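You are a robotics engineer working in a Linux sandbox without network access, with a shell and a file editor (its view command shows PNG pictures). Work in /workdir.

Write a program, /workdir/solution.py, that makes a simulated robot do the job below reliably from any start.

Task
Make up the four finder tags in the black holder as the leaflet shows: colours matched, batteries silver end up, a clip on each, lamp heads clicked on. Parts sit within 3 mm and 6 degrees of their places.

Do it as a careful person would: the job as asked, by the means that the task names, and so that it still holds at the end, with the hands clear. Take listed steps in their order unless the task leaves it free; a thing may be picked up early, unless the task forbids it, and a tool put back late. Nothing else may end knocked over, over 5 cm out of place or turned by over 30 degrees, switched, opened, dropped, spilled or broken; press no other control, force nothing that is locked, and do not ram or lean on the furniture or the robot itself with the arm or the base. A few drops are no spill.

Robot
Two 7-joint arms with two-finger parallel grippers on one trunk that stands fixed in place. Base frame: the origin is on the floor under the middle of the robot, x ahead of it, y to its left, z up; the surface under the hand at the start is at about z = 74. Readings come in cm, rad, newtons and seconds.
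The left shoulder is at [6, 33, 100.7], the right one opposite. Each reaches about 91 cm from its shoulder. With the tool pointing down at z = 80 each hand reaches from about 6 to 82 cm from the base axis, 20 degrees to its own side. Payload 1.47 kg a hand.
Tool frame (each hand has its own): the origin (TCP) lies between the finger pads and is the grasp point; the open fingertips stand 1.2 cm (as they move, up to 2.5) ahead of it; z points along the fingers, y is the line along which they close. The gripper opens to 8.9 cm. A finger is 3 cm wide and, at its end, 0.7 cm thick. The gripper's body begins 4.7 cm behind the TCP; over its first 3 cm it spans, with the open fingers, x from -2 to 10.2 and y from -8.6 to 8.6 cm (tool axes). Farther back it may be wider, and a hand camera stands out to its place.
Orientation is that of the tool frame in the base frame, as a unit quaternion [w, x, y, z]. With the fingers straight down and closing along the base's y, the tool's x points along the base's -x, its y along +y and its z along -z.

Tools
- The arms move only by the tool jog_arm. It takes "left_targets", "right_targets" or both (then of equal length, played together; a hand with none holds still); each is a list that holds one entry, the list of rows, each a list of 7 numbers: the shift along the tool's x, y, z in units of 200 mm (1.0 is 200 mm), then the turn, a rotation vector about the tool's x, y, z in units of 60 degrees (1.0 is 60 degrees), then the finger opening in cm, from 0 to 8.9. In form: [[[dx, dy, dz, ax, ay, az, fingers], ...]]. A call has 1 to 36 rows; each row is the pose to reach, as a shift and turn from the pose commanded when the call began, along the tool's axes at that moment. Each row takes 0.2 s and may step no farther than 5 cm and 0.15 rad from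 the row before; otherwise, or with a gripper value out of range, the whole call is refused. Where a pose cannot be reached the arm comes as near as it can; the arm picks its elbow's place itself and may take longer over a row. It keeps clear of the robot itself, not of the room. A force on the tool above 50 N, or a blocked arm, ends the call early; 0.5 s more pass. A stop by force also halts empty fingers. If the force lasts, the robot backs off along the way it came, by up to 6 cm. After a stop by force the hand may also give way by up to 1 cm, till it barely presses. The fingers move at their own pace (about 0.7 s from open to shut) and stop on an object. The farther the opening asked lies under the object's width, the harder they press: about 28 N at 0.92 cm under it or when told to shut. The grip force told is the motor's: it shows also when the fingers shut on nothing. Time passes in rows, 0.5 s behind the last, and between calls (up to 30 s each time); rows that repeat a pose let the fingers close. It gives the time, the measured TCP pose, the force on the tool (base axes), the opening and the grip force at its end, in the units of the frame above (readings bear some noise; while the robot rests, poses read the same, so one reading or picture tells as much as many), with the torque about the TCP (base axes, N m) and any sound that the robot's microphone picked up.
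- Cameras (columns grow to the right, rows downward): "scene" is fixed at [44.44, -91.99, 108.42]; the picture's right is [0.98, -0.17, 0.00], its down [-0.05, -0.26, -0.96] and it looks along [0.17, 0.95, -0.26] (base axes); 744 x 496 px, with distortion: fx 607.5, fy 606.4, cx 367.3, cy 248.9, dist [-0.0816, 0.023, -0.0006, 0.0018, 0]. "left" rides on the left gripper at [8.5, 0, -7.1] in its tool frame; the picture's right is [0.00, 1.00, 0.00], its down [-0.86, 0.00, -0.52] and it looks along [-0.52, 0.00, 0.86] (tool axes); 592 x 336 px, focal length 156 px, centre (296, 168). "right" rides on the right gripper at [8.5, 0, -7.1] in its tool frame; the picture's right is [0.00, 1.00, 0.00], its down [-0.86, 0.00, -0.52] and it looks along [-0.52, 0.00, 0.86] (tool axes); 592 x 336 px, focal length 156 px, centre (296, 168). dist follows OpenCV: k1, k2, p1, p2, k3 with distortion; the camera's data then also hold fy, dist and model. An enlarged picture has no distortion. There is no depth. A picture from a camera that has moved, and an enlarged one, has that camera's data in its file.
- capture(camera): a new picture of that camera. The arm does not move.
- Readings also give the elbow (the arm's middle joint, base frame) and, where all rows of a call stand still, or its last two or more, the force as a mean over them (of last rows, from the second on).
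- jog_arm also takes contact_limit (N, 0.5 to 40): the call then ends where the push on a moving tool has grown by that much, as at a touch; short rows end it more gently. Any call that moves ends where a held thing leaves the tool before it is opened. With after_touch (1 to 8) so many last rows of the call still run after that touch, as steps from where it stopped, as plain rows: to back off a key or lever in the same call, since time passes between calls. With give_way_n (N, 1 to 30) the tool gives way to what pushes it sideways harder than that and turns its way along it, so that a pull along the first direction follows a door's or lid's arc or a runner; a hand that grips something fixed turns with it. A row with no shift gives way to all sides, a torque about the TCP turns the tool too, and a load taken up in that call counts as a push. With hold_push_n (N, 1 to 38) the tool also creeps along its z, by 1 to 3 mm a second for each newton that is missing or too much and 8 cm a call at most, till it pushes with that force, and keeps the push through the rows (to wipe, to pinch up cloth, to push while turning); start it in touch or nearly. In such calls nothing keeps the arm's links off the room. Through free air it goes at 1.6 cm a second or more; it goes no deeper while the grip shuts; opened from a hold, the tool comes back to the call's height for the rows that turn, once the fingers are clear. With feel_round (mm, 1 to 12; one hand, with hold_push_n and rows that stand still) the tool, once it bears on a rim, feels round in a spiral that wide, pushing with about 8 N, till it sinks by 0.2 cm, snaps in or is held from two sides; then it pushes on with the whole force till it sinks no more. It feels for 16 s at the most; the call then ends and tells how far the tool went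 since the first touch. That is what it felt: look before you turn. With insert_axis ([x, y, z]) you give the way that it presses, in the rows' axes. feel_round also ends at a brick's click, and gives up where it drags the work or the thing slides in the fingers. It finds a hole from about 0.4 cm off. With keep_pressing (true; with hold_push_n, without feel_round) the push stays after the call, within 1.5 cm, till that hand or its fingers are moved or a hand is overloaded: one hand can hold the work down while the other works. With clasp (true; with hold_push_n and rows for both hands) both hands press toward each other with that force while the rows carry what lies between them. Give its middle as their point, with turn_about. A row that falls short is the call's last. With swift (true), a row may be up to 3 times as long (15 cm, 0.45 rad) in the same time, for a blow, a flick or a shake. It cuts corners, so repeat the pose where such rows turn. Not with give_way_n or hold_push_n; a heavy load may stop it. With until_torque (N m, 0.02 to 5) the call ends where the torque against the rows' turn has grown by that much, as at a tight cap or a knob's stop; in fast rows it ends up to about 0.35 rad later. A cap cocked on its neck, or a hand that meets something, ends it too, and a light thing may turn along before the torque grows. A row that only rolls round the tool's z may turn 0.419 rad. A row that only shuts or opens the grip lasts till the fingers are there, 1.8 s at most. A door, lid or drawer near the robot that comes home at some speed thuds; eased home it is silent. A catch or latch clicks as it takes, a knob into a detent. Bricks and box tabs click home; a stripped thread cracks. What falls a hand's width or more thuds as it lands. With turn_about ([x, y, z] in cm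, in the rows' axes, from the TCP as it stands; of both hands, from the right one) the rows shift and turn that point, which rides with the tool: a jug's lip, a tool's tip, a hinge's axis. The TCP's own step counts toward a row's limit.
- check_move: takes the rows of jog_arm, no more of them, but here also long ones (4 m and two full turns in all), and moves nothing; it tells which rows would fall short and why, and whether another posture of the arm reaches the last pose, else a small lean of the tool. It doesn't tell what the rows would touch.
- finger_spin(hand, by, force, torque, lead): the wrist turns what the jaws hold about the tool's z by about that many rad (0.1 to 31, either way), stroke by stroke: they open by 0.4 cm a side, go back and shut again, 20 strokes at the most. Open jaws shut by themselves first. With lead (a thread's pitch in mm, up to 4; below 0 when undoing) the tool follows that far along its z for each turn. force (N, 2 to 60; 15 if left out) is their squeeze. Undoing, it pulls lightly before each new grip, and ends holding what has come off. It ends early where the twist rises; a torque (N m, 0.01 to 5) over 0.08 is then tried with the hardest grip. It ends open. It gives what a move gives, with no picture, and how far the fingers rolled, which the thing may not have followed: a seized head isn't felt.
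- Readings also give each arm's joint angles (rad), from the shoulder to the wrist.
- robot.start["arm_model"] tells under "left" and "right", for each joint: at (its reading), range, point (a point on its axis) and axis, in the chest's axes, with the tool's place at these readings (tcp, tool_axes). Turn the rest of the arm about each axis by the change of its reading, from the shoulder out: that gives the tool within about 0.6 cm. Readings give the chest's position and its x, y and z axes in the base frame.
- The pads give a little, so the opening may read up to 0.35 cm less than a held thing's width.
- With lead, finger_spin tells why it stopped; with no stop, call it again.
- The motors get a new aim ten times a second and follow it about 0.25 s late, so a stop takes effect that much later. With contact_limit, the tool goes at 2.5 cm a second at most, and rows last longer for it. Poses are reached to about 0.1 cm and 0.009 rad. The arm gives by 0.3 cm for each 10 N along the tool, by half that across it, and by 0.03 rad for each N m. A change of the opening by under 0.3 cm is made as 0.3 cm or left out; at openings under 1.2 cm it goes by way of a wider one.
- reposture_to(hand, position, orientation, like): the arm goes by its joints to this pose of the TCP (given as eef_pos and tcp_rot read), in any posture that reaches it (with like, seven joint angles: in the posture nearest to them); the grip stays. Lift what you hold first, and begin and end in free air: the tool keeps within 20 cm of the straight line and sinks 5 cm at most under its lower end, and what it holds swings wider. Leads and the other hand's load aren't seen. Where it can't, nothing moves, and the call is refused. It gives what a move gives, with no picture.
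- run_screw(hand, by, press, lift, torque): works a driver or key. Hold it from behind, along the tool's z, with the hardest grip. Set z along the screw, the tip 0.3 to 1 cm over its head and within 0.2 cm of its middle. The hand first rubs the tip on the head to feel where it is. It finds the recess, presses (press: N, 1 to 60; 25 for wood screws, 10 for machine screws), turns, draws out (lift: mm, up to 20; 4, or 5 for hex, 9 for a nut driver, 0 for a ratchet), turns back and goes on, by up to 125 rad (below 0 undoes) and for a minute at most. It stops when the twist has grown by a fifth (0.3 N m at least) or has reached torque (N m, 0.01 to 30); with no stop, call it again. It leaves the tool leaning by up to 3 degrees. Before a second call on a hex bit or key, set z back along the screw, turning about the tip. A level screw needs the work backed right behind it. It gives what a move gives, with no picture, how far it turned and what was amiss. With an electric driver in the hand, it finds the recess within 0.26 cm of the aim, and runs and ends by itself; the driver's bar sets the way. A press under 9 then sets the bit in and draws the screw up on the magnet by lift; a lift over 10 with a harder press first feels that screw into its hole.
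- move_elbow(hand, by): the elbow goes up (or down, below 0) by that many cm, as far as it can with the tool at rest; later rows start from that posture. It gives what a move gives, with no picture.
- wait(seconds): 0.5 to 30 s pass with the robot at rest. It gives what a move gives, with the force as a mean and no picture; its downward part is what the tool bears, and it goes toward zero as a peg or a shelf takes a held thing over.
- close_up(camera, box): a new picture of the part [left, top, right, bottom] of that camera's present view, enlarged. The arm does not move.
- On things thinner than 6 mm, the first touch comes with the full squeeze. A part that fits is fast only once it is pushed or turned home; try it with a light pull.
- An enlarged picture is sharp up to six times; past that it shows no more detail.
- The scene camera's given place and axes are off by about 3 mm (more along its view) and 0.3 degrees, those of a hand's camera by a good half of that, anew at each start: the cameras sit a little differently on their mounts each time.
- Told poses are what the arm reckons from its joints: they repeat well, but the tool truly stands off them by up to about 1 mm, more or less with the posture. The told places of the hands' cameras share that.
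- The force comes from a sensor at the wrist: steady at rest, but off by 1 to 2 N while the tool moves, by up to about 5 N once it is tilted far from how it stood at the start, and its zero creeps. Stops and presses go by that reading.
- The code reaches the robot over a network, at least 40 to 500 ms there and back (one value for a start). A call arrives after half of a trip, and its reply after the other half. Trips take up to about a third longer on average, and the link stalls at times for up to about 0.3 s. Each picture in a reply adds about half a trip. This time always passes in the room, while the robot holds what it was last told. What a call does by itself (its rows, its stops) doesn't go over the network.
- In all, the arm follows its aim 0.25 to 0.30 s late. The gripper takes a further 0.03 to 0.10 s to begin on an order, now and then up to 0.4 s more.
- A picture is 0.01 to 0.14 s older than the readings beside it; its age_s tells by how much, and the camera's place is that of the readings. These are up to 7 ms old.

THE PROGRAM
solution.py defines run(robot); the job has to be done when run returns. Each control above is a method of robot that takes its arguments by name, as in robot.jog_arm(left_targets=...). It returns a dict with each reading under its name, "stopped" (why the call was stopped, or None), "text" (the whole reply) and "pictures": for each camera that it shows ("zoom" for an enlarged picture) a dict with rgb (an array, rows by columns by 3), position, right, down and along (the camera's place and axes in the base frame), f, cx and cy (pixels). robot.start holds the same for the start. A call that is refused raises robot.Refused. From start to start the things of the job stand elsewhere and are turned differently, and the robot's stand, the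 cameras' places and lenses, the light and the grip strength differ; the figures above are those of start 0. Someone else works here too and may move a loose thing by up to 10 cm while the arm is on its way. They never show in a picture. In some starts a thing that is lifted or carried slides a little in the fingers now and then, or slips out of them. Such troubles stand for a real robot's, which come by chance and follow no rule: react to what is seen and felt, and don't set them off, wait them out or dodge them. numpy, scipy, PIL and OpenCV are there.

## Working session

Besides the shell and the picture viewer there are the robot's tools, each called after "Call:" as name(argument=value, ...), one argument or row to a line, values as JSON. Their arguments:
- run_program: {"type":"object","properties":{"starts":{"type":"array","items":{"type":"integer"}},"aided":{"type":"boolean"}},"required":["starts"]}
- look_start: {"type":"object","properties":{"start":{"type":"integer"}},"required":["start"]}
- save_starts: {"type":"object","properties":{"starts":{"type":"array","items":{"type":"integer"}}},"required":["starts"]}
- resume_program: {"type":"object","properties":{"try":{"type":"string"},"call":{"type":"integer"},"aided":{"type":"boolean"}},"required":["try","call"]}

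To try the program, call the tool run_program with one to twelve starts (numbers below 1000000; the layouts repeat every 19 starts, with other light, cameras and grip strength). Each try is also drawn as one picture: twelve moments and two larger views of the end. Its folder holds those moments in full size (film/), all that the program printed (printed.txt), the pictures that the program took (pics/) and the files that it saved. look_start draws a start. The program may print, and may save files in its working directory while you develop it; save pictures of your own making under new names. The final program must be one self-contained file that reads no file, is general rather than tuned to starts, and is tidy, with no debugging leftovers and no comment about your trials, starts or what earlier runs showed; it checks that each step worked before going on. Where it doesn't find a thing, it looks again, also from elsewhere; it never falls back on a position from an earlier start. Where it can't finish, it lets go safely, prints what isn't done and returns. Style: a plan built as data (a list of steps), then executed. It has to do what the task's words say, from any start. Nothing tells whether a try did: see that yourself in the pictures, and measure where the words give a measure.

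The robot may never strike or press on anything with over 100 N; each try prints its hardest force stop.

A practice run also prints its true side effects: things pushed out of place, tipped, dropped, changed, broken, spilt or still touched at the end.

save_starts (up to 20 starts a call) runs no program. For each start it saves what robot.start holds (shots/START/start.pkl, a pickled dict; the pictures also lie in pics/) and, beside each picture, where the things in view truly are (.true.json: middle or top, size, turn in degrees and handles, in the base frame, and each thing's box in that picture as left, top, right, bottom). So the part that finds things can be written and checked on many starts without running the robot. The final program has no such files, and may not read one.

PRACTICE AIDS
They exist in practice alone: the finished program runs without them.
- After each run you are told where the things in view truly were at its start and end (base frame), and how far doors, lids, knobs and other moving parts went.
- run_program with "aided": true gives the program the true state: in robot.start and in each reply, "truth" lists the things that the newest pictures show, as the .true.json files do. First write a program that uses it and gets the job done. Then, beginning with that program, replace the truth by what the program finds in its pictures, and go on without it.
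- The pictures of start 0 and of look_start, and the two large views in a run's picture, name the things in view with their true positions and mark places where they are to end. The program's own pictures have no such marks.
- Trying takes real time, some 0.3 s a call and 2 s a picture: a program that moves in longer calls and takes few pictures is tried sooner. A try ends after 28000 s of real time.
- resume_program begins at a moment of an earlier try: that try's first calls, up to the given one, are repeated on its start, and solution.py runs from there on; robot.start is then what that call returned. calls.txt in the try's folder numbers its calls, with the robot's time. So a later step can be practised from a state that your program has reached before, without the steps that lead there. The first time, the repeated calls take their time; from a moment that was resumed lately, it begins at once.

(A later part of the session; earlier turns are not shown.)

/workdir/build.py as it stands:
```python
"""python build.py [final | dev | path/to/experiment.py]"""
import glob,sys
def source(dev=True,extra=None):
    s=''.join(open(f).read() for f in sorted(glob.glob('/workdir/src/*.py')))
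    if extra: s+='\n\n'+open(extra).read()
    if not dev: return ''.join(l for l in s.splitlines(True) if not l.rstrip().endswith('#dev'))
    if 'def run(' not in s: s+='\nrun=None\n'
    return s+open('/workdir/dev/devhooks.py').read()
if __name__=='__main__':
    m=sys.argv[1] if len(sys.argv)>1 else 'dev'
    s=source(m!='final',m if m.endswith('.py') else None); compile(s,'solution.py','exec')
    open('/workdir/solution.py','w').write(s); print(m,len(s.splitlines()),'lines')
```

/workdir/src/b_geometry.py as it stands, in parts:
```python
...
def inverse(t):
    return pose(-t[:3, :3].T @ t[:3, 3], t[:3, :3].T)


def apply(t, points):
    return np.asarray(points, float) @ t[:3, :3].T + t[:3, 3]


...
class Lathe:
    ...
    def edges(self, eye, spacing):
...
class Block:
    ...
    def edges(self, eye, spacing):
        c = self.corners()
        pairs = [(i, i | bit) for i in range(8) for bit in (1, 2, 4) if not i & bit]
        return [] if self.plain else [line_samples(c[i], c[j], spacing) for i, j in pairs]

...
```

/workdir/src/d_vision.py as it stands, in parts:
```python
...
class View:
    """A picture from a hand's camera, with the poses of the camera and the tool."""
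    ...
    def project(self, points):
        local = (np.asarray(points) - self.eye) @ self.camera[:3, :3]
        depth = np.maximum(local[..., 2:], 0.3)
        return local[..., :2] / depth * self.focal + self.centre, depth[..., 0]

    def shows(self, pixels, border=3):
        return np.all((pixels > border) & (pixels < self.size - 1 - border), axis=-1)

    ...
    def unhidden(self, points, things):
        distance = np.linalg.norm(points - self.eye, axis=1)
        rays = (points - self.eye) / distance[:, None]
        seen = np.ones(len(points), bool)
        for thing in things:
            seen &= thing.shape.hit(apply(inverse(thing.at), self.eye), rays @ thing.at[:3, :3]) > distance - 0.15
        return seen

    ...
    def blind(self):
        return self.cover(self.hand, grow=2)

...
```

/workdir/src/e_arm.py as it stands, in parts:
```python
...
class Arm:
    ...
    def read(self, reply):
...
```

Call:
run_program(
  starts=[0,1,2,3,4,5,6,7,8,9],
  aided=true,
)

```text
start 0: the program ran to its end; ended at 42 s after 29 calls; force stops 0; side effects: none; picture: runs/007_start0/film.png
truly, at the start (base frame, cm): tag barrel middle [53.3, 4.1, 77.2], turned -170.0 degrees; battery middle [61.1, 8.3, 76.7], turned -90.0 degrees; parcel clip middle [52.0, -15.2, 74.4], turned 47.0 degrees; tag barrel middle [57.3, -14.7, 77.2], turned 84.0 degrees; battery middle [61.1, 3.1, 76.7], turned -90.0 degrees; parcel clip middle [54.8, -38.1, 74.4], turned -170.0 degrees; tag barrel middle [52.2, -21.5, 77.2], turned 20.0 degrees; battery middle [61.1, -2.1, 76.7], turned -90.0 degrees; parcel clip middle [73.7, -34.4, 74.4], turned -156.0 degrees; tag barrel middle [68.9, 4.3, 77.2], turned -70.0 degrees; battery middle [61.1,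 -7.3, 76.7], turned -90.0 degrees; parcel clip middle [47.8, -20.2, 74.4], turned -129.0 degrees; lamp head middle [50.4, -7.2, 75.3], turned 26.0 degrees; lamp head middle [63.7, -16.3, 75.3], turned -120.0 degrees; lamp head middle [52.8, -27.7, 75.3], turned 33.0 degrees; lamp head middle [64.5, -10.3, 75.3], turned -158.0 degrees
truly, at the end (base frame, cm): tag barrel middle [53.3, 4.1, 77.2], turned -170.0 degrees; battery middle [61.1, 8.3, 76.7], turned -90.0 degrees; parcel clip middle [52.0, -15.2, 74.4], turned 47.0 degrees; tag barrel middle [57.3, -14.7, 77.2], turned 84.0 degrees; battery middle [61.1, 3.1, 76.7], turned -90.0 degrees; parcel clip middle [54.8, -38.1, 74.4], turned -170.0 degrees; tag barrel middle [52.2, -21.5, 77.2], turned 20.0 degrees; battery middle [61.1, -2.1, 76.7], turned -90.0 degrees; parcel clip middle [73.7, -34.4, 74.4], turned -156.0 degrees; tag barrel middle [68.9, 4.3, 77.2], turned -70.0 degrees; battery middle [61.1, -7.3, 76.7], turned -90.0 degrees; parcel clip middle [47.8, -20.2, 74.4], turned -129.0 degrees; lamp head middle [50.4, -7.2, 75.3], turned 26.0 degrees; lamp head middle [63.7, -16.3, 75.3], turned -120.0 degrees; lamp head middle [52.8, -27.7, 75.3], turned 33.0 degrees; lamp head middle [64.5, -10.3, 75.3], turned -158.0 degrees

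start 1: the program ran to its end; ended at 36 s after 29 calls; force stops 0; side effects: none; picture: runs/007_start1/film.png
truly, at the start (base frame, cm): tag barrel middle [67.2, -1.9, 77.2], turned -130.0 degrees; battery middle [61.1, 18.3, 76.7], turned -90.0 degrees; parcel clip middle [66.5, 2.7, 75.2], turned 27.0 degrees; tag barrel middle [64.4, 8.0, 77.2], turned -5.0 degrees; battery middle [61.1, 13.1, 76.7], turned -90.0 degrees; parcel clip middle [46.6, 0.8, 74.4], turned 28.0 degrees; tag barrel middle [63.6, 27.8, 77.2], turned 99.0 degrees; battery middle [61.1, 7.9, 76.7], turned -90.0 degrees; parcel clip middle [52.3, -23.9, 74.4], turned -144.0 degrees; tag barrel middle [48.8, -13.7, 77.2], turned 130.0 degrees; battery middle [61.1, 2.7, 76.7], turned -90.0 degrees; parcel clip middle [63.5, -14.4, 75.7], turned 43.0 degrees; lamp head middle [54.4, 2.4, 75.3], turned -28.0 degrees; lamp head middle [71.0, -22.6, 75.3], turned -40.0 degrees; lamp head middle [52.0, -6.4, 75.3], turned 119.0 degrees; lamp head middle [63.3, -6.8, 75.3], turned -139.0 degrees
truly, at the end (base frame, cm): tag barrel middle [67.2, -1.9, 77.2], turned -130.0 degrees; battery middle [61.1, 18.3, 76.7], turned -90.0 degrees; parcel clip middle [66.5, 2.7, 75.2], turned 27.0 degrees; tag barrel middle [64.4, 8.0, 77.2], turned -5.0 degrees; battery middle [61.1, 13.1, 76.7], turned -90.0 degrees; parcel clip middle [46.6, 0.8, 74.4], turned 28.0 degrees; tag barrel middle [63.6, 27.8, 77.2], turned 99.0 degrees; battery middle [61.1, 7.9, 76.7], turned -90.0 degrees; parcel clip middle [52.3, -23.9, 74.4], turned -144.0 degrees; tag barrel middle [48.8, -13.7, 77.2], turned 130.0 degrees; battery middle [61.1, 2.7, 76.7], turned -90.0 degrees; parcel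 clip middle [63.5, -14.4, 75.7], turned 43.0 degrees; lamp head middle [54.4, 2.4, 75.3], turned -28.0 degrees; lamp head middle [71.0, -22.6, 75.3], turned -40.0 degrees; lamp head middle [52.0, -6.4, 75.3], turned 119.0 degrees; lamp head middle [63.3, -6.8, 75.3], turned -139.0 degrees

start 2: the program ran to its end; ended at 37 s after 29 calls; force stops 0; side effects: none; picture: runs/007_start2/film.png
truly, at the start (base frame, cm): tag barrel middle [53.7, 1.5, 77.2], turned 35.0 degrees; battery middle [51.1, 23.3, 76.7], turned -90.0 degrees; parcel clip middle [42.9, 21.4, 74.4], turned 20.0 degrees; tag barrel middle [48.2, 31.8, 77.2], turned -41.0 degrees; battery middle [51.1, 18.1, 76.7], turned -90.0 degrees; parcel clip middle [62.4, 17.9, 74.4], turned -31.0 degrees; tag barrel middle [67.0, -21.6, 77.2], turned -87.0 degrees; battery middle [51.1, 12.9, 76.7], turned -90.0 degrees; parcel clip middle [36.1, -20.1, 74.4], turned 100.0 degrees; tag barrel middle [57.8, 23.0, 77.2], turned 132.0 degrees; battery middle [51.1, 7.7, 76.7], turned -90.0 degrees; parcel clip middle [56.8, -26.3, 74.4], turned -132.0 degrees; lamp head middle [42.5, -24.0, 75.3], turned 60.0 degrees; lamp head middle [54.7, 6.5, 75.2], turned -31.0 degrees; lamp head middle [44.9, 2.4, 75.3], turned 114.0 degrees; lamp head middle [37.3, -11.7, 75.3], turned 108.0 degrees
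truly, at the end (base frame, cm): tag barrel middle [53.7, 1.5, 77.2], turned 35.0 degrees; battery middle [51.1, 23.3, 76.7], turned -90.0 degrees; parcel clip middle [42.9, 21.4, 74.4], turned 20.0 degrees; tag barrel middle [48.2, 31.8, 77.2], turned -41.0 degrees; battery middle [51.1, 18.1, 76.7], turned -90.0 degrees; parcel clip middle [62.4, 17.9, 74.4], turned -31.0 degrees; tag barrel middle [67.0, -21.6, 77.2], turned -87.0 degrees; battery middle [51.1, 12.9, 76.7], turned -90.0 degrees; parcel clip middle [36.1, -20.1, 74.4], turned 100.0 degrees; tag barrel middle [57.8, 23.0, 77.2], turned 132.0 degrees; battery middle [51.1, 7.7, 76.7], turned -90.0 degrees; parcel clip middle [56.8, -26.3, 74.4], turned -132.0 degrees; lamp head middle [42.5, -24.0, 75.3], turned 60.0 degrees; lamp head middle [54.7, 6.5, 75.2], turned -31.0 degrees; lamp head middle [44.9, 2.4, 75.3], turned 114.0 degrees; lamp head middle [37.3, -11.7, 75.3], turned 108.0 degrees

start 3: the program ran to its end; ended at 33 s after 29 calls; force stops 0; side effects: none; picture: runs/007_start3/film.png
truly, at the start (base frame, cm): tag barrel middle [35.2, 11.3, 77.2], turned 30.0 degrees; battery middle [46.1, 8.3, 76.7], turned -90.0 degrees; parcel clip middle [63.1, -36.9, 74.4], turned -89.0 degrees; tag barrel middle [48.0, -15.4, 77.2], turned 164.0 degrees; battery middle [46.1, 3.1, 76.7], turned -90.0 degrees; parcel clip middle [49.0, -35.7, 74.6], turned -49.0 degrees; tag barrel middle [44.8, -10.6, 77.2], turned 37.0 degrees; battery middle [46.1, -2.1, 76.7], turned -90.0 degrees; parcel clip middle [33.5, -13.1, 74.4], turned -2.0 degrees; tag barrel middle [35.2, -4.8, 77.2], turned -169.0 degrees; battery middle [46.1, -7.3, 76.7], turned -90.0 degrees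; parcel clip middle [62.0, -29.5, 74.4], turned 63.0 degrees; lamp head middle [34.5, -30.9, 75.3], turned 0.0 degrees; lamp head middle [35.3, -39.3, 75.3], turned 127.0 degrees; lamp head middle [37.9, -20.7, 75.3], turned 114.0 degrees; lamp head middle [43.4, -40.2, 75.3], turned 81.0 degrees
truly, at the end (base frame, cm): tag barrel middle [35.2, 11.3, 77.2], turned 30.0 degrees; battery middle [46.1, 8.3, 76.7], turned -90.0 degrees; parcel clip middle [63.1, -36.9, 74.4], turned -89.0 degrees; tag barrel middle [48.0, -15.4, 77.2], turned 164.0 degrees; battery middle [46.1, 3.1, 76.7], turned -90.0 degrees; parcel clip middle [49.0, -35.7, 74.6], turned -49.0 degrees; tag barrel middle [44.8, -10.6, 77.2], turned 37.0 degrees; battery middle [46.1, -2.1, 76.7], turned -90.0 degrees; parcel clip middle [33.5, -13.1, 74.4], turned -2.0 degrees; tag barrel middle [35.2, -4.8, 77.2], turned -169.0 degrees; battery middle [46.1, -7.3, 76.7], turned -90.0 degrees; parcel clip middle [62.0, -29.5, 74.4], turned 63.0 degrees; lamp head middle [34.5, -30.9, 75.3], turned 0.0 degrees; lamp head middle [35.3, -39.3, 75.3], turned 127.0 degrees; lamp head middle [37.9, -20.7, 75.3], turned 114.0 degrees; lamp head middle [43.4, -40.2, 75.3], turned 81.0 degrees

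start 4: the program ran to its end; ended at 35 s after 29 calls; force stops 0; side effects: none; picture: runs/007_start4/film.png
truly, at the start (base frame, cm): tag barrel middle [65.6, 17.2, 77.2], turned 119.0 degrees; battery middle [51.1, 18.3, 76.7], turned -90.0 degrees; parcel clip middle [56.8, 12.4, 74.4], turned 82.0 degrees; tag barrel middle [44.9, -6.7, 77.2], turned 152.0 degrees; battery middle [51.1, 13.1, 76.7], turned -90.0 degrees; parcel clip middle [69.0, -19.3, 74.4], turned -43.0 degrees; tag barrel middle [47.5, -13.3, 77.2], turned -163.0 degrees; battery middle [51.1, 7.9, 76.7], turned -90.0 degrees; parcel clip middle [50.4, -3.5, 74.4], turned 21.0 degrees; tag barrel middle [43.9, 1.2, 77.2], turned -12.0 degrees; battery middle [51.1, 2.7, 76.7], turned -90.0 degrees; parcel clip middle [65.3, -26.7, 74.4], turned -89.0 degrees; lamp head middle [38.8, -13.0, 75.3], turned -89.0 degrees; lamp head middle [40.6, -26.0, 75.3], turned 161.0 degrees; lamp head middle [47.1, -26.4, 75.3], turned -112.0 degrees; lamp head middle [46.4, -19.4, 75.3], turned -133.0 degrees
truly, at the end (base frame, cm): tag barrel middle [65.6, 17.2, 77.2], turned 119.0 degrees; battery middle [51.1, 18.3, 76.7], turned -90.0 degrees; parcel clip middle [56.8, 12.4, 74.4], turned 82.0 degrees; tag barrel middle [44.9, -6.7, 77.2], turned 152.0 degrees; battery middle [51.1, 13.1, 76.7], turned -90.0 degrees; parcel clip middle [69.0, -19.3, 74.4], turned -43.0 degrees; tag barrel middle [47.5, -13.3, 77.2], turned -163.0 degrees; battery middle [51.1, 7.9, 76.7], turned -90.0 degrees; parcel clip middle [50.4, -3.5, 74.4], turned 21.0 degrees; tag barrel middle [43.9, 1.2, 77.2], turned -12.0 degrees; battery middle [51.1, 2.7, 76.7], turned -90.0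 degrees; parcel clip middle [65.3, -26.7, 74.4], turned -89.0 degrees; lamp head middle [38.8, -13.0, 75.3], turned -89.0 degrees; lamp head middle [40.6, -26.0, 75.3], turned 161.0 degrees; lamp head middle [47.1, -26.4, 75.3], turned -112.0 degrees; lamp head middle [46.4, -19.4, 75.3], turned -133.0 degrees

start 5: the program ran to its end; ended at 37 s after 29 calls; force stops 0; side effects: none; picture: runs/007_start5/film.png
truly, at the start (base frame, cm): tag barrel middle [40.4, 12.1, 77.2], turned 89.0 degrees; battery middle [46.1, 23.3, 76.7], turned -90.0 degrees; parcel clip middle [43.3, 1.4, 74.4], turned 109.0 degrees; tag barrel middle [35.0, 23.1, 77.2], turned -152.0 degrees; battery middle [46.1, 18.1, 76.7], turned -90.0 degrees; parcel clip middle [36.0, 16.2, 74.4], turned -70.0 degrees; tag barrel middle [38.4, -4.9, 77.2], turned -129.0 degrees; battery middle [46.1, 12.9, 76.7], turned -90.0 degrees; parcel clip middle [59.7, -18.0, 74.4], turned -168.0 degrees; tag barrel middle [32.0, -4.4, 77.2], turned 1.0 degrees; battery middle [46.1, 7.7, 76.7], turned -90.0 degrees; parcel clip middle [32.0, -22.2, 74.4], turned -167.0 degrees; lamp head middle [55.1, -23.8, 75.3], turned -102.0 degrees; lamp head middle [40.0, -25.4, 75.3], turned 125.0 degrees; lamp head middle [34.3, -14.0, 75.3], turned -16.0 degrees; lamp head middle [39.2, -20.0, 75.3], turned -130.0 degrees
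truly, at the end (base frame, cm): tag barrel middle [40.4, 12.1, 77.2], turned 89.0 degrees; battery middle [46.1, 23.3, 76.7], turned -90.0 degrees; parcel clip middle [43.3, 1.4, 74.4], turned 109.0 degrees; tag barrel middle [35.0, 23.1, 77.2], turned -152.0 degrees; battery middle [46.1, 18.1, 76.7], turned -90.0 degrees; parcel clip middle [36.0, 16.2, 74.4], turned -70.0 degrees; tag barrel middle [38.4, -4.9, 77.2], turned -129.0 degrees; battery middle [46.1, 12.9, 76.7], turned -90.0 degrees; parcel clip middle [59.7, -18.0, 74.4], turned -168.0 degrees; tag barrel middle [32.0, -4.4, 77.2], turned 1.0 degrees; battery middle [46.1, 7.7, 76.7], turned -90.0 degrees; parcel clip middle [32.0, -22.2, 74.4], turned -167.0 degrees; lamp head middle [55.1, -23.8, 75.3], turned -102.0 degrees; lamp head middle [40.0, -25.4, 75.3], turned 125.0 degrees; lamp head middle [34.3, -14.0, 75.3], turned -16.0 degrees; lamp head middle [39.2, -20.0, 75.3], turned -130.0 degrees

start 6: the program ran to its end; ended at 34 s after 29 calls; force stops 0; side effects: none; picture: runs/007_start6/film.png
truly, at the start (base frame, cm): tag barrel middle [31.9, 27.8, 77.2], turned 158.0 degrees; battery middle [46.1, 18.3, 76.7], turned -90.0 degrees; parcel clip middle [42.5, -4.5, 74.4], turned 100.0 degrees; tag barrel middle [51.1, 3.6, 77.2], turned 143.0 degrees; battery middle [46.1, 13.1, 76.7], turned -90.0 degrees; parcel clip middle [31.6, -11.9, 74.4], turned 15.0 degrees; tag barrel middle [51.1, 13.9, 77.2], turned -82.0 degrees; battery middle [46.1, 7.9, 76.7], turned -90.0 degrees; parcel clip middle [32.5, -20.8, 74.4], turned 118.0 degrees; tag barrel middle [32.9, 14.8, 77.2], turned -175.0 degrees; battery middle [46.1, 2.7, 76.7], turned -90.0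 degrees; parcel clip middle [35.1, 5.4, 74.4], turned 58.0 degrees; lamp head middle [52.1, -5.2, 75.3], turned -96.0 degrees; lamp head middle [37.6, -7.6, 75.3], turned -106.0 degrees; lamp head middle [50.2, -18.5, 75.3], turned 65.0 degrees; lamp head middle [39.9, -18.0, 75.3], turned 87.0 degrees
truly, at the end (base frame, cm): tag barrel middle [31.9, 27.8, 77.2], turned 158.0 degrees; battery middle [46.1, 18.3, 76.7], turned -90.0 degrees; parcel clip middle [42.5, -4.5, 74.4], turned 100.0 degrees; tag barrel middle [51.1, 3.6, 77.2], turned 143.0 degrees; battery middle [46.1, 13.1, 76.7], turned -90.0 degrees; parcel clip middle [31.6, -11.9, 74.4], turned 15.0 degrees; tag barrel middle [51.1, 13.9, 77.2], turned -82.0 degrees; battery middle [46.1, 7.9, 76.7], turned -90.0 degrees; parcel clip middle [32.5, -20.8, 74.4], turned 118.0 degrees; tag barrel middle [32.9, 14.8, 77.2], turned -175.0 degrees; battery middle [46.1, 2.7, 76.7], turned -90.0 degrees; parcel clip middle [35.1, 5.4, 74.4], turned 58.0 degrees; lamp head middle [52.1, -5.2, 75.3], turned -96.0 degrees; lamp head middle [37.6, -7.6, 75.3], turned -106.0 degrees; lamp head middle [50.2, -18.5, 75.3], turned 65.0 degrees; lamp head middle [39.9, -18.0, 75.3], turned 87.0 degrees

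start 7: the program ran to its end; ended at 46 s after 29 calls; force stops 0; side effects: none; picture: runs/007_start7/film.png
truly, at the start (base frame, cm): tag barrel middle [55.4, 16.6, 77.2], turned 89.0 degrees; battery middle [61.1, 28.3, 76.7], turned -90.0 degrees; parcel clip middle [79.8, -14.4, 74.4], turned -91.0 degrees; tag barrel middle [52.3, 22.6, 77.2], turned 73.0 degrees; battery middle [61.1, 23.1, 76.7], turned -90.0 degrees; parcel clip middle [54.5, -11.5, 74.4], turned -43.0 degrees; tag barrel middle [47.3, -11.9, 77.2], turned -54.0 degrees; battery middle [61.1, 17.9, 76.7], turned -90.0 degrees; parcel clip middle [47.8, 13.4, 74.4], turned 145.0 degrees; tag barrel middle [54.1, -6.1, 77.2], turned 119.0 degrees; battery middle [61.1, 12.7, 76.7], turned -90.0 degrees; parcel clip middle [66.9, -2.3, 74.4], turned -14.0 degrees; lamp head middle [47.7, -21.2, 75.3], turned -166.0 degrees; lamp head middle [77.0, -19.6, 75.3], turned 10.0 degrees; lamp head middle [66.4, 4.5, 75.3], turned -82.0 degrees; lamp head middle [55.7, 1.3, 75.3], turned -116.0 degrees
truly, at the end (base frame, cm): tag barrel middle [55.4, 16.6, 77.2], turned 89.0 degrees; battery middle [61.1, 28.3, 76.7], turned -90.0 degrees; parcel clip middle [79.8, -14.4, 74.4], turned -91.0 degrees; tag barrel middle [52.3, 22.6, 77.2], turned 73.0 degrees; battery middle [61.1, 23.1, 76.7], turned -90.0 degrees; parcel clip middle [54.5, -11.5, 74.4], turned -43.0 degrees; tag barrel middle [47.3, -11.9, 77.2], turned -54.0 degrees; battery middle [61.1, 17.9, 76.7], turned -90.0 degrees; parcel clip middle [47.8, 13.4, 74.4], turned 145.0 degrees; tag barrel middle [54.1, -6.1, 77.2], turned 119.0 degrees; battery middle [61.1, 12.7, 76.7], turned -90.0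 degrees; parcel clip middle [66.9, -2.3, 74.4], turned -14.0 degrees; lamp head middle [47.7, -21.2, 75.3], turned -166.0 degrees; lamp head middle [77.0, -19.6, 75.3], turned 10.0 degrees; lamp head middle [66.4, 4.5, 75.3], turned -82.0 degrees; lamp head middle [55.7, 1.3, 75.3], turned -116.0 degrees

start 8: the program ran to its end; ended at 34 s after 29 calls; force stops 0; side effects: none; picture: runs/007_start8/film.png
truly, at the start (base frame, cm): tag barrel middle [65.5, 23.0, 77.2], turned -23.0 degrees; battery middle [51.1, 18.3, 76.7], turned -90.0 degrees; parcel clip middle [61.1, 16.3, 74.4], turned 153.0 degrees; tag barrel middle [48.8, -5.4, 77.2], turned 175.0 degrees; battery middle [51.1, 13.1, 76.7], turned -90.0 degrees; parcel clip middle [41.7, -20.8, 74.4], turned 136.0 degrees; tag barrel middle [56.2, 8.7, 77.2], turned -77.0 degrees; battery middle [51.1, 7.9, 76.7], turned -90.0 degrees; parcel clip middle [41.6, 2.7, 74.4], turned 177.0 degrees; tag barrel middle [40.7, 12.0, 77.2], turned -153.0 degrees; battery middle [51.1, 2.7, 76.7], turned -90.0 degrees; parcel clip middle [51.8, -32.2, 74.4], turned -40.0 degrees; lamp head middle [57.5, -16.0, 75.3], turned 49.0 degrees; lamp head middle [58.3, -32.6, 75.3], turned 98.0 degrees; lamp head middle [42.9, -30.6, 75.3], turned 129.0 degrees; lamp head middle [64.2, -29.6, 75.3], turned -53.0 degrees
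truly, at the end (base frame, cm): tag barrel middle [65.5, 23.0, 77.2], turned -23.0 degrees; battery middle [51.1, 18.3, 76.7], turned -90.0 degrees; parcel clip middle [61.1, 16.3, 74.4], turned 153.0 degrees; tag barrel middle [48.8, -5.4, 77.2], turned 175.0 degrees; battery middle [51.1, 13.1, 76.7], turned -90.0 degrees; parcel clip middle [41.7, -20.8, 74.4], turned 136.0 degrees; tag barrel middle [56.2, 8.7, 77.2], turned -77.0 degrees; battery middle [51.1, 7.9, 76.7], turned -90.0 degrees; parcel clip middle [41.6, 2.7, 74.4], turned 177.0 degrees; tag barrel middle [40.7, 12.0, 77.2], turned -153.0 degrees; battery middle [51.1, 2.7, 76.7], turned -90.0 degrees; parcel clip middle [51.8, -32.2, 74.4], turned -40.0 degrees; lamp head middle [57.5, -16.0, 75.3], turned 49.0 degrees; lamp head middle [58.3, -32.6, 75.3], turned 98.0 degrees; lamp head middle [42.9, -30.6, 75.3], turned 129.0 degrees; lamp head middle [64.2, -29.6, 75.3], turned -53.0 degrees

start 9: the program ran to its end; ended at 33 s after 29 calls; force stops 0; side effects: none; picture: runs/007_start9/film.png
truly, at the start (base frame, cm): tag barrel middle [49.7, 4.5, 77.2], turned 86.0 degrees; battery middle [51.1, 23.3, 76.7], turned -90.0 degrees; parcel clip middle [56.2, 13.4, 74.4], turned 102.0 degrees; tag barrel middle [67.8, 18.0, 77.2], turned -160.0 degrees; battery middle [51.1, 18.1, 76.7], turned -90.0 degrees; parcel clip middle [57.8, -11.0, 74.4], turned 24.0 degrees; tag barrel middle [43.9, -9.8, 77.2], turned -88.0 degrees; battery middle [51.1, 12.9, 76.7], turned -90.0 degrees; parcel clip middle [39.6, -1.9, 74.4], turned -46.0 degrees; tag barrel middle [54.8, 32.3, 77.2], turned -29.0 degrees; battery middle [51.1, 7.7, 76.7], turned -90.0 degrees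; parcel clip middle [59.0, 8.1, 75.8], turned -42.0 degrees; lamp head middle [42.7, -16.4, 75.3], turned -163.0 degrees; lamp head middle [62.2, -20.2, 75.3], turned -121.0 degrees; lamp head middle [42.9, 11.2, 75.3], turned -158.0 degrees; lamp head middle [55.1, 0.4, 75.3], turned -100.0 degrees
truly, at the end (base frame, cm): tag barrel middle [49.7, 4.5, 77.2], turned 86.0 degrees; battery middle [51.1, 23.3, 76.7], turned -90.0 degrees; parcel clip middle [56.2, 13.4, 74.4], turned 102.0 degrees; tag barrel middle [67.8, 18.0, 77.2], turned -160.0 degrees; battery middle [51.1, 18.1, 76.7], turned -90.0 degrees; parcel clip middle [57.8, -11.0, 74.4], turned 24.0 degrees; tag barrel middle [43.9, -9.8, 77.2], turned -88.0 degrees; battery middle [51.1, 12.9, 76.7], turned -90.0 degrees; parcel clip middle [39.6, -1.9, 74.4], turned -46.0 degrees; tag barrel middle [54.8, 32.3, 77.2], turned -29.0 degrees; battery middle [51.1, 7.7, 76.7], turned -90.0 degrees; parcel clip middle [59.0, 8.1, 75.8], turned -42.0 degrees; lamp head middle [42.7, -16.4, 75.3], turned -163.0 degrees; lamp head middle [62.2, -20.2, 75.3], turned -121.0 degrees; lamp head middle [42.9, 11.2, 75.3], turned -158.0 degrees; lamp head middle [55.1, 0.4, 75.3], turned -100.0 degrees
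```

```bash
cd /workdir && cut -c1-220 runs/007_start0/log.txt | head -34; grep -h calibrate runs/007_*/log.txt; grep -h real runs/007_*/log.txt | head -3
cat > dev/lib.py <<'E'
import sys,glob,pickle; sys.path.insert(0,'/workdir')
import build; exec(build.source())
from PIL import Image
def load(run,n):
    d=pickle.load(open('%s/v%03d.pkl'%(run,n),'rb')); v=View(d['picture'],d['mount'],d['opening'],d['tint']); v.truth=d['truth']; v.side=d['side']; v.number=n; return v
PAL=np.array([(200,200,180),(255,255,255),(30,30,30),(150,100,50),(255,0,0),(255,255,0),(0,200,0),(0,0,255)],np.uint8)
def tile(ims,out,cols=3,scale=1.):
    ims=[cv2.resize(i,None,fx=scale,fy=scale,interpolation=cv2.INTER_AREA if scale<1 else cv2.INTER_CUBIC) for i in ims]
    h=max(i.shape[0] for i in ims); w=max(i.shape[1] for i in ims); ims=[np.pad(i,((0,h-i.shape[0]),(0,w-i.shape[1]),(0,0))) for i in ims]
    while len(ims)%cols: ims.append(ims[0]*0)
    Image.fromarray(np.vstack([np.hstack(ims[i:i+cols]) for i in range(0,len(ims),cols)])).save(out)
def overlay(v,things=(),k=2,label=None):
    im=cv2.resize(v.rgb,None,fx=k,fy=k,interpolation=cv2.INTER_CUBIC)
    for t in things:
        if t.at is None: continue
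        P,_=t.shape.edges(apply(inverse(t.at),v.eye)); P=apply(t.at,P); uv,_=v.project(P); ok=v.shows(uv)&v.unhidden(P,[v.hand])
        for a in uv[ok]: cv2.circle(im,(int(((a[0]+.5)*k-.5)*8),int(((a[1]+.5)*k-.5)*8)),6,(255,0,255),-1,cv2.LINE_AA,3)
    cv2.putText(im,str(label if label is not None else getattr(v,'number','')),(4,14*k),0,.45*k,(0,255,255),k)
    return im
E
python - <<'E'
exec(open('dev/lib.py').read())
r='runs/007_start1'
V=[load(r,n) for n in (0,4,6,10,11,12)]
tile([v.rgb for v in V]+[PAL[v.paints]//(1+v.blind[...,None].astype(np.uint8)) for v in V],'tmp/a.png',3,.9)
E
```

```text
   #1 rep l 0  t 3.000 [24.91, 55.0, 102.12] w 8.880 g 0.100 F [0.2, 0.1, -0.1] q [-0.86, -0.65, 0.0, 2.46, 0.0, 1.34, -0.86]  
   #2 rep r 0  t 7.000 [24.98, -55.05, 101.94] w 8.880 g 0.100 F [0.1, -0.6, 0.1] q [-0.87, -0.65, 0.0, 2.46, 0.0, 1.33, -0.86]  
look [0.526 -0.167 -0.000 2.274 -0.076 0.930 0.568] 0.016 0.000
   #3 jog l 12  t 10.500 [44.52, 11.98, 96.0] w 8.880 g 0.000 F [0.0, 0.1, -0.2] q [-0.74, -0.46, 1.15, 2.26, 0.44, 1.01, 0.18]  left joints allow a turn about the tool's z of: [3.491, -3.316]
survey 0
   view 0 f 221
look [0.371 0.369 -0.000 1.613 -0.051 1.046 0.393] 0.008 0.000
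   #5 jog l 5  t 12.800 [62.51, 11.96, 95.94] w 8.880 g 0.100 F [0.0, -0.2, 0.1] q [-1.96, -0.62, 2.08, 1.58, 0.56, 1.16, 0.02]  left joints allow a turn about the tool's z of: [3.316, -3.316]
   #6 jog l 2  t 14.100 [62.48, 11.96, 95.92] w 8.880 g 0.100 F [-0.3, -0.2, -0.2] q [-1.96, -0.62, 2.07, 1.58, 0.56, 1.16, 0.02]  left joints allow a turn about the tool's z of: [3.316, -3.316]
   view 1 f 846
   view 2 f 846
   #9 jog l 2  t 16.700 [62.48, 11.96, 95.92] w 2.350 g 0.000 F [0.2, -0.1, -0.1] q [-1.96, -0.62, 2.07, 1.58, 0.56, 1.16, 0.02]  left joints allow a turn about the tool's z of: [3.316, -3.316]
   view 3 f 925
calibrate left [0.096 0.056 0.099] [0.002 0.001 -0.004] 0.805
   #11 jog l 2  t 19.000 [62.48, 11.96, 95.92] w 8.830 g 0.100 F [-0.2, 0.0, -0.2] q [-1.96, -0.62, 2.07, 1.58, 0.56, 1.16, 0.02]  left joints allow a turn about the tool's z of: [3.316, -3.316]
survey 4
   view 4 f 218
   view 5 f 156
   #14 jog l 14  t 23.600 [24.79, 54.97, 101.97] w 8.830 g 0.000 F [-0.7, -0.3, -0.1] q [-1.09, -0.67, 0.17, 2.46, 0.12, 1.34, -0.98]  left joints allow a turn about the tool's z of: [3.665, -5.236]
look [-0.027 -0.365 0.000 2.461 0.004 0.923 -0.029] 0.000 0.000
   #15 jog r 8  t 26.300 [44.48, -33.93, 96.04] w 8.880 g 0.000 F [0.1, -0.8, -0.3] q [-0.62, -0.43, 0.54, 2.45, 0.29, 0.96, -0.26]  right joints allow a turn about the tool's z of: [3.84, -2.967]
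survey 6
   view 6 f 221
look [-0.019 0.234 0.000 1.804 0.003 0.981 -0.019] 0.000 0.000
   #17 jog r 6  t 28.800 [62.51, -34.11, 95.89] w 8.880 g 0.000 F [0.0, -1.0, 0.3] q [-0.64, 0.29, 0.7, 1.8, -0.22, 1.0, 0.13]  right joints allow a turn about the tool's z of: [2.967, -3.665]
   #18 jog r 2  t 30.100 [62.47, -34.12, 95.89] w 8.880 g 0.100 F [-0.2, -0.8, 0.2] q [-0.64, 0.29, 0.7, 1.8, -0.22, 0.99, 0.13]  right joints allow a turn about the tool's z of: [2.967, -3.665]
   view 7 f 846
   view 8 f 846
   #21 jog r 2  t 32.600 [62.47, -34.12, 95.91] w 2.350 g 0.000 F [0.0, -0.4, 0.2] q [-0.64, 0.29, 0.69, 1.8, -0.23, 1.0, 0.13]  right joints allow a turn about the tool's z of: [2.967, -3.665]
   view 9 f 925
calibrate right [0.049 0.059 -0.005] [0.001 0.001 -0.002] 0.918
   #23 jog r 2  t 35.000 [62.47, -34.13, 95.91] w 8.880 g 0.000 F [0.0, -0.4, -0.1] q [-0.64, 0.29, 0.69, 1.8, -0.23, 1.0, 0.13]  right joints allow a turn about the tool's z of: [2.967, -3.665]
survey 10
   view 10 f 221
calibrate left [0.096 0.056 0.099] [0.002 0.001 -0.004] 0.805
calibrate right [0.049 0.059 -0.005] [0.001 0.001 -0.002] 0.918
calibrate left [0.234 -0.038 -0.136] [0.002 0.003 -0.002] 0.793
calibrate right [0.000 -0.103 0.206] [0.002 0.001 -0.001] 0.842
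calibrate left [-0.167 -0.045 0.085] [0.002 0.002 -0.000] 0.836
calibrate right [0.030 0.093 0.001] [-0.001 0.001 -0.002] 0.942
calibrate left [0.002 -0.012 -0.050] [0.001 0.001 0.001] 0.921
calibrate right [0.074 0.034 -0.172] [0.001 0.002 -0.002] 0.894
calibrate left [-0.170 -0.121 0.027] [-0.000 0.001 0.000] 0.833
calibrate right [0.179 0.018 0.078] [-0.001 0.001 0.001] 0.783
calibrate left [0.126 -0.208 -0.174] [0.003 0.001 0.002] 0.716
calibrate right [0.156 -0.011 -0.097] [-0.002 0.001 -0.002] 0.736
calibrate left [0.191 0.136 -0.077] [-0.002 0.002 0.000] 0.902
calibrate right [-0.052 0.149 0.058] [-0.001 0.002 -0.000] 0.852
calibrate left [-0.228 0.088 0.275] [0.000 0.002 0.001] 0.887
calibrate right [0.302 0.068 -0.121] [-0.003 0.001 -0.000] 0.943
calibrate left [0.022 -0.053 0.046] [-0.000 0.001 0.001] 0.885
calibrate right [0.119 0.086 -0.019] [-0.004 0.001 -0.001] 0.957
calibrate left [-0.033 -0.100 -0.097] [-0.001 0.001 0.002] 0.915
calibrate right [-0.082 -0.276 -0.209] [-0.002 -0.001 -0.003] 0.927
real seconds 25.641 cpu 0.971
real seconds 26.383 cpu 0.889
real seconds 26.790 cpu 1.011
```

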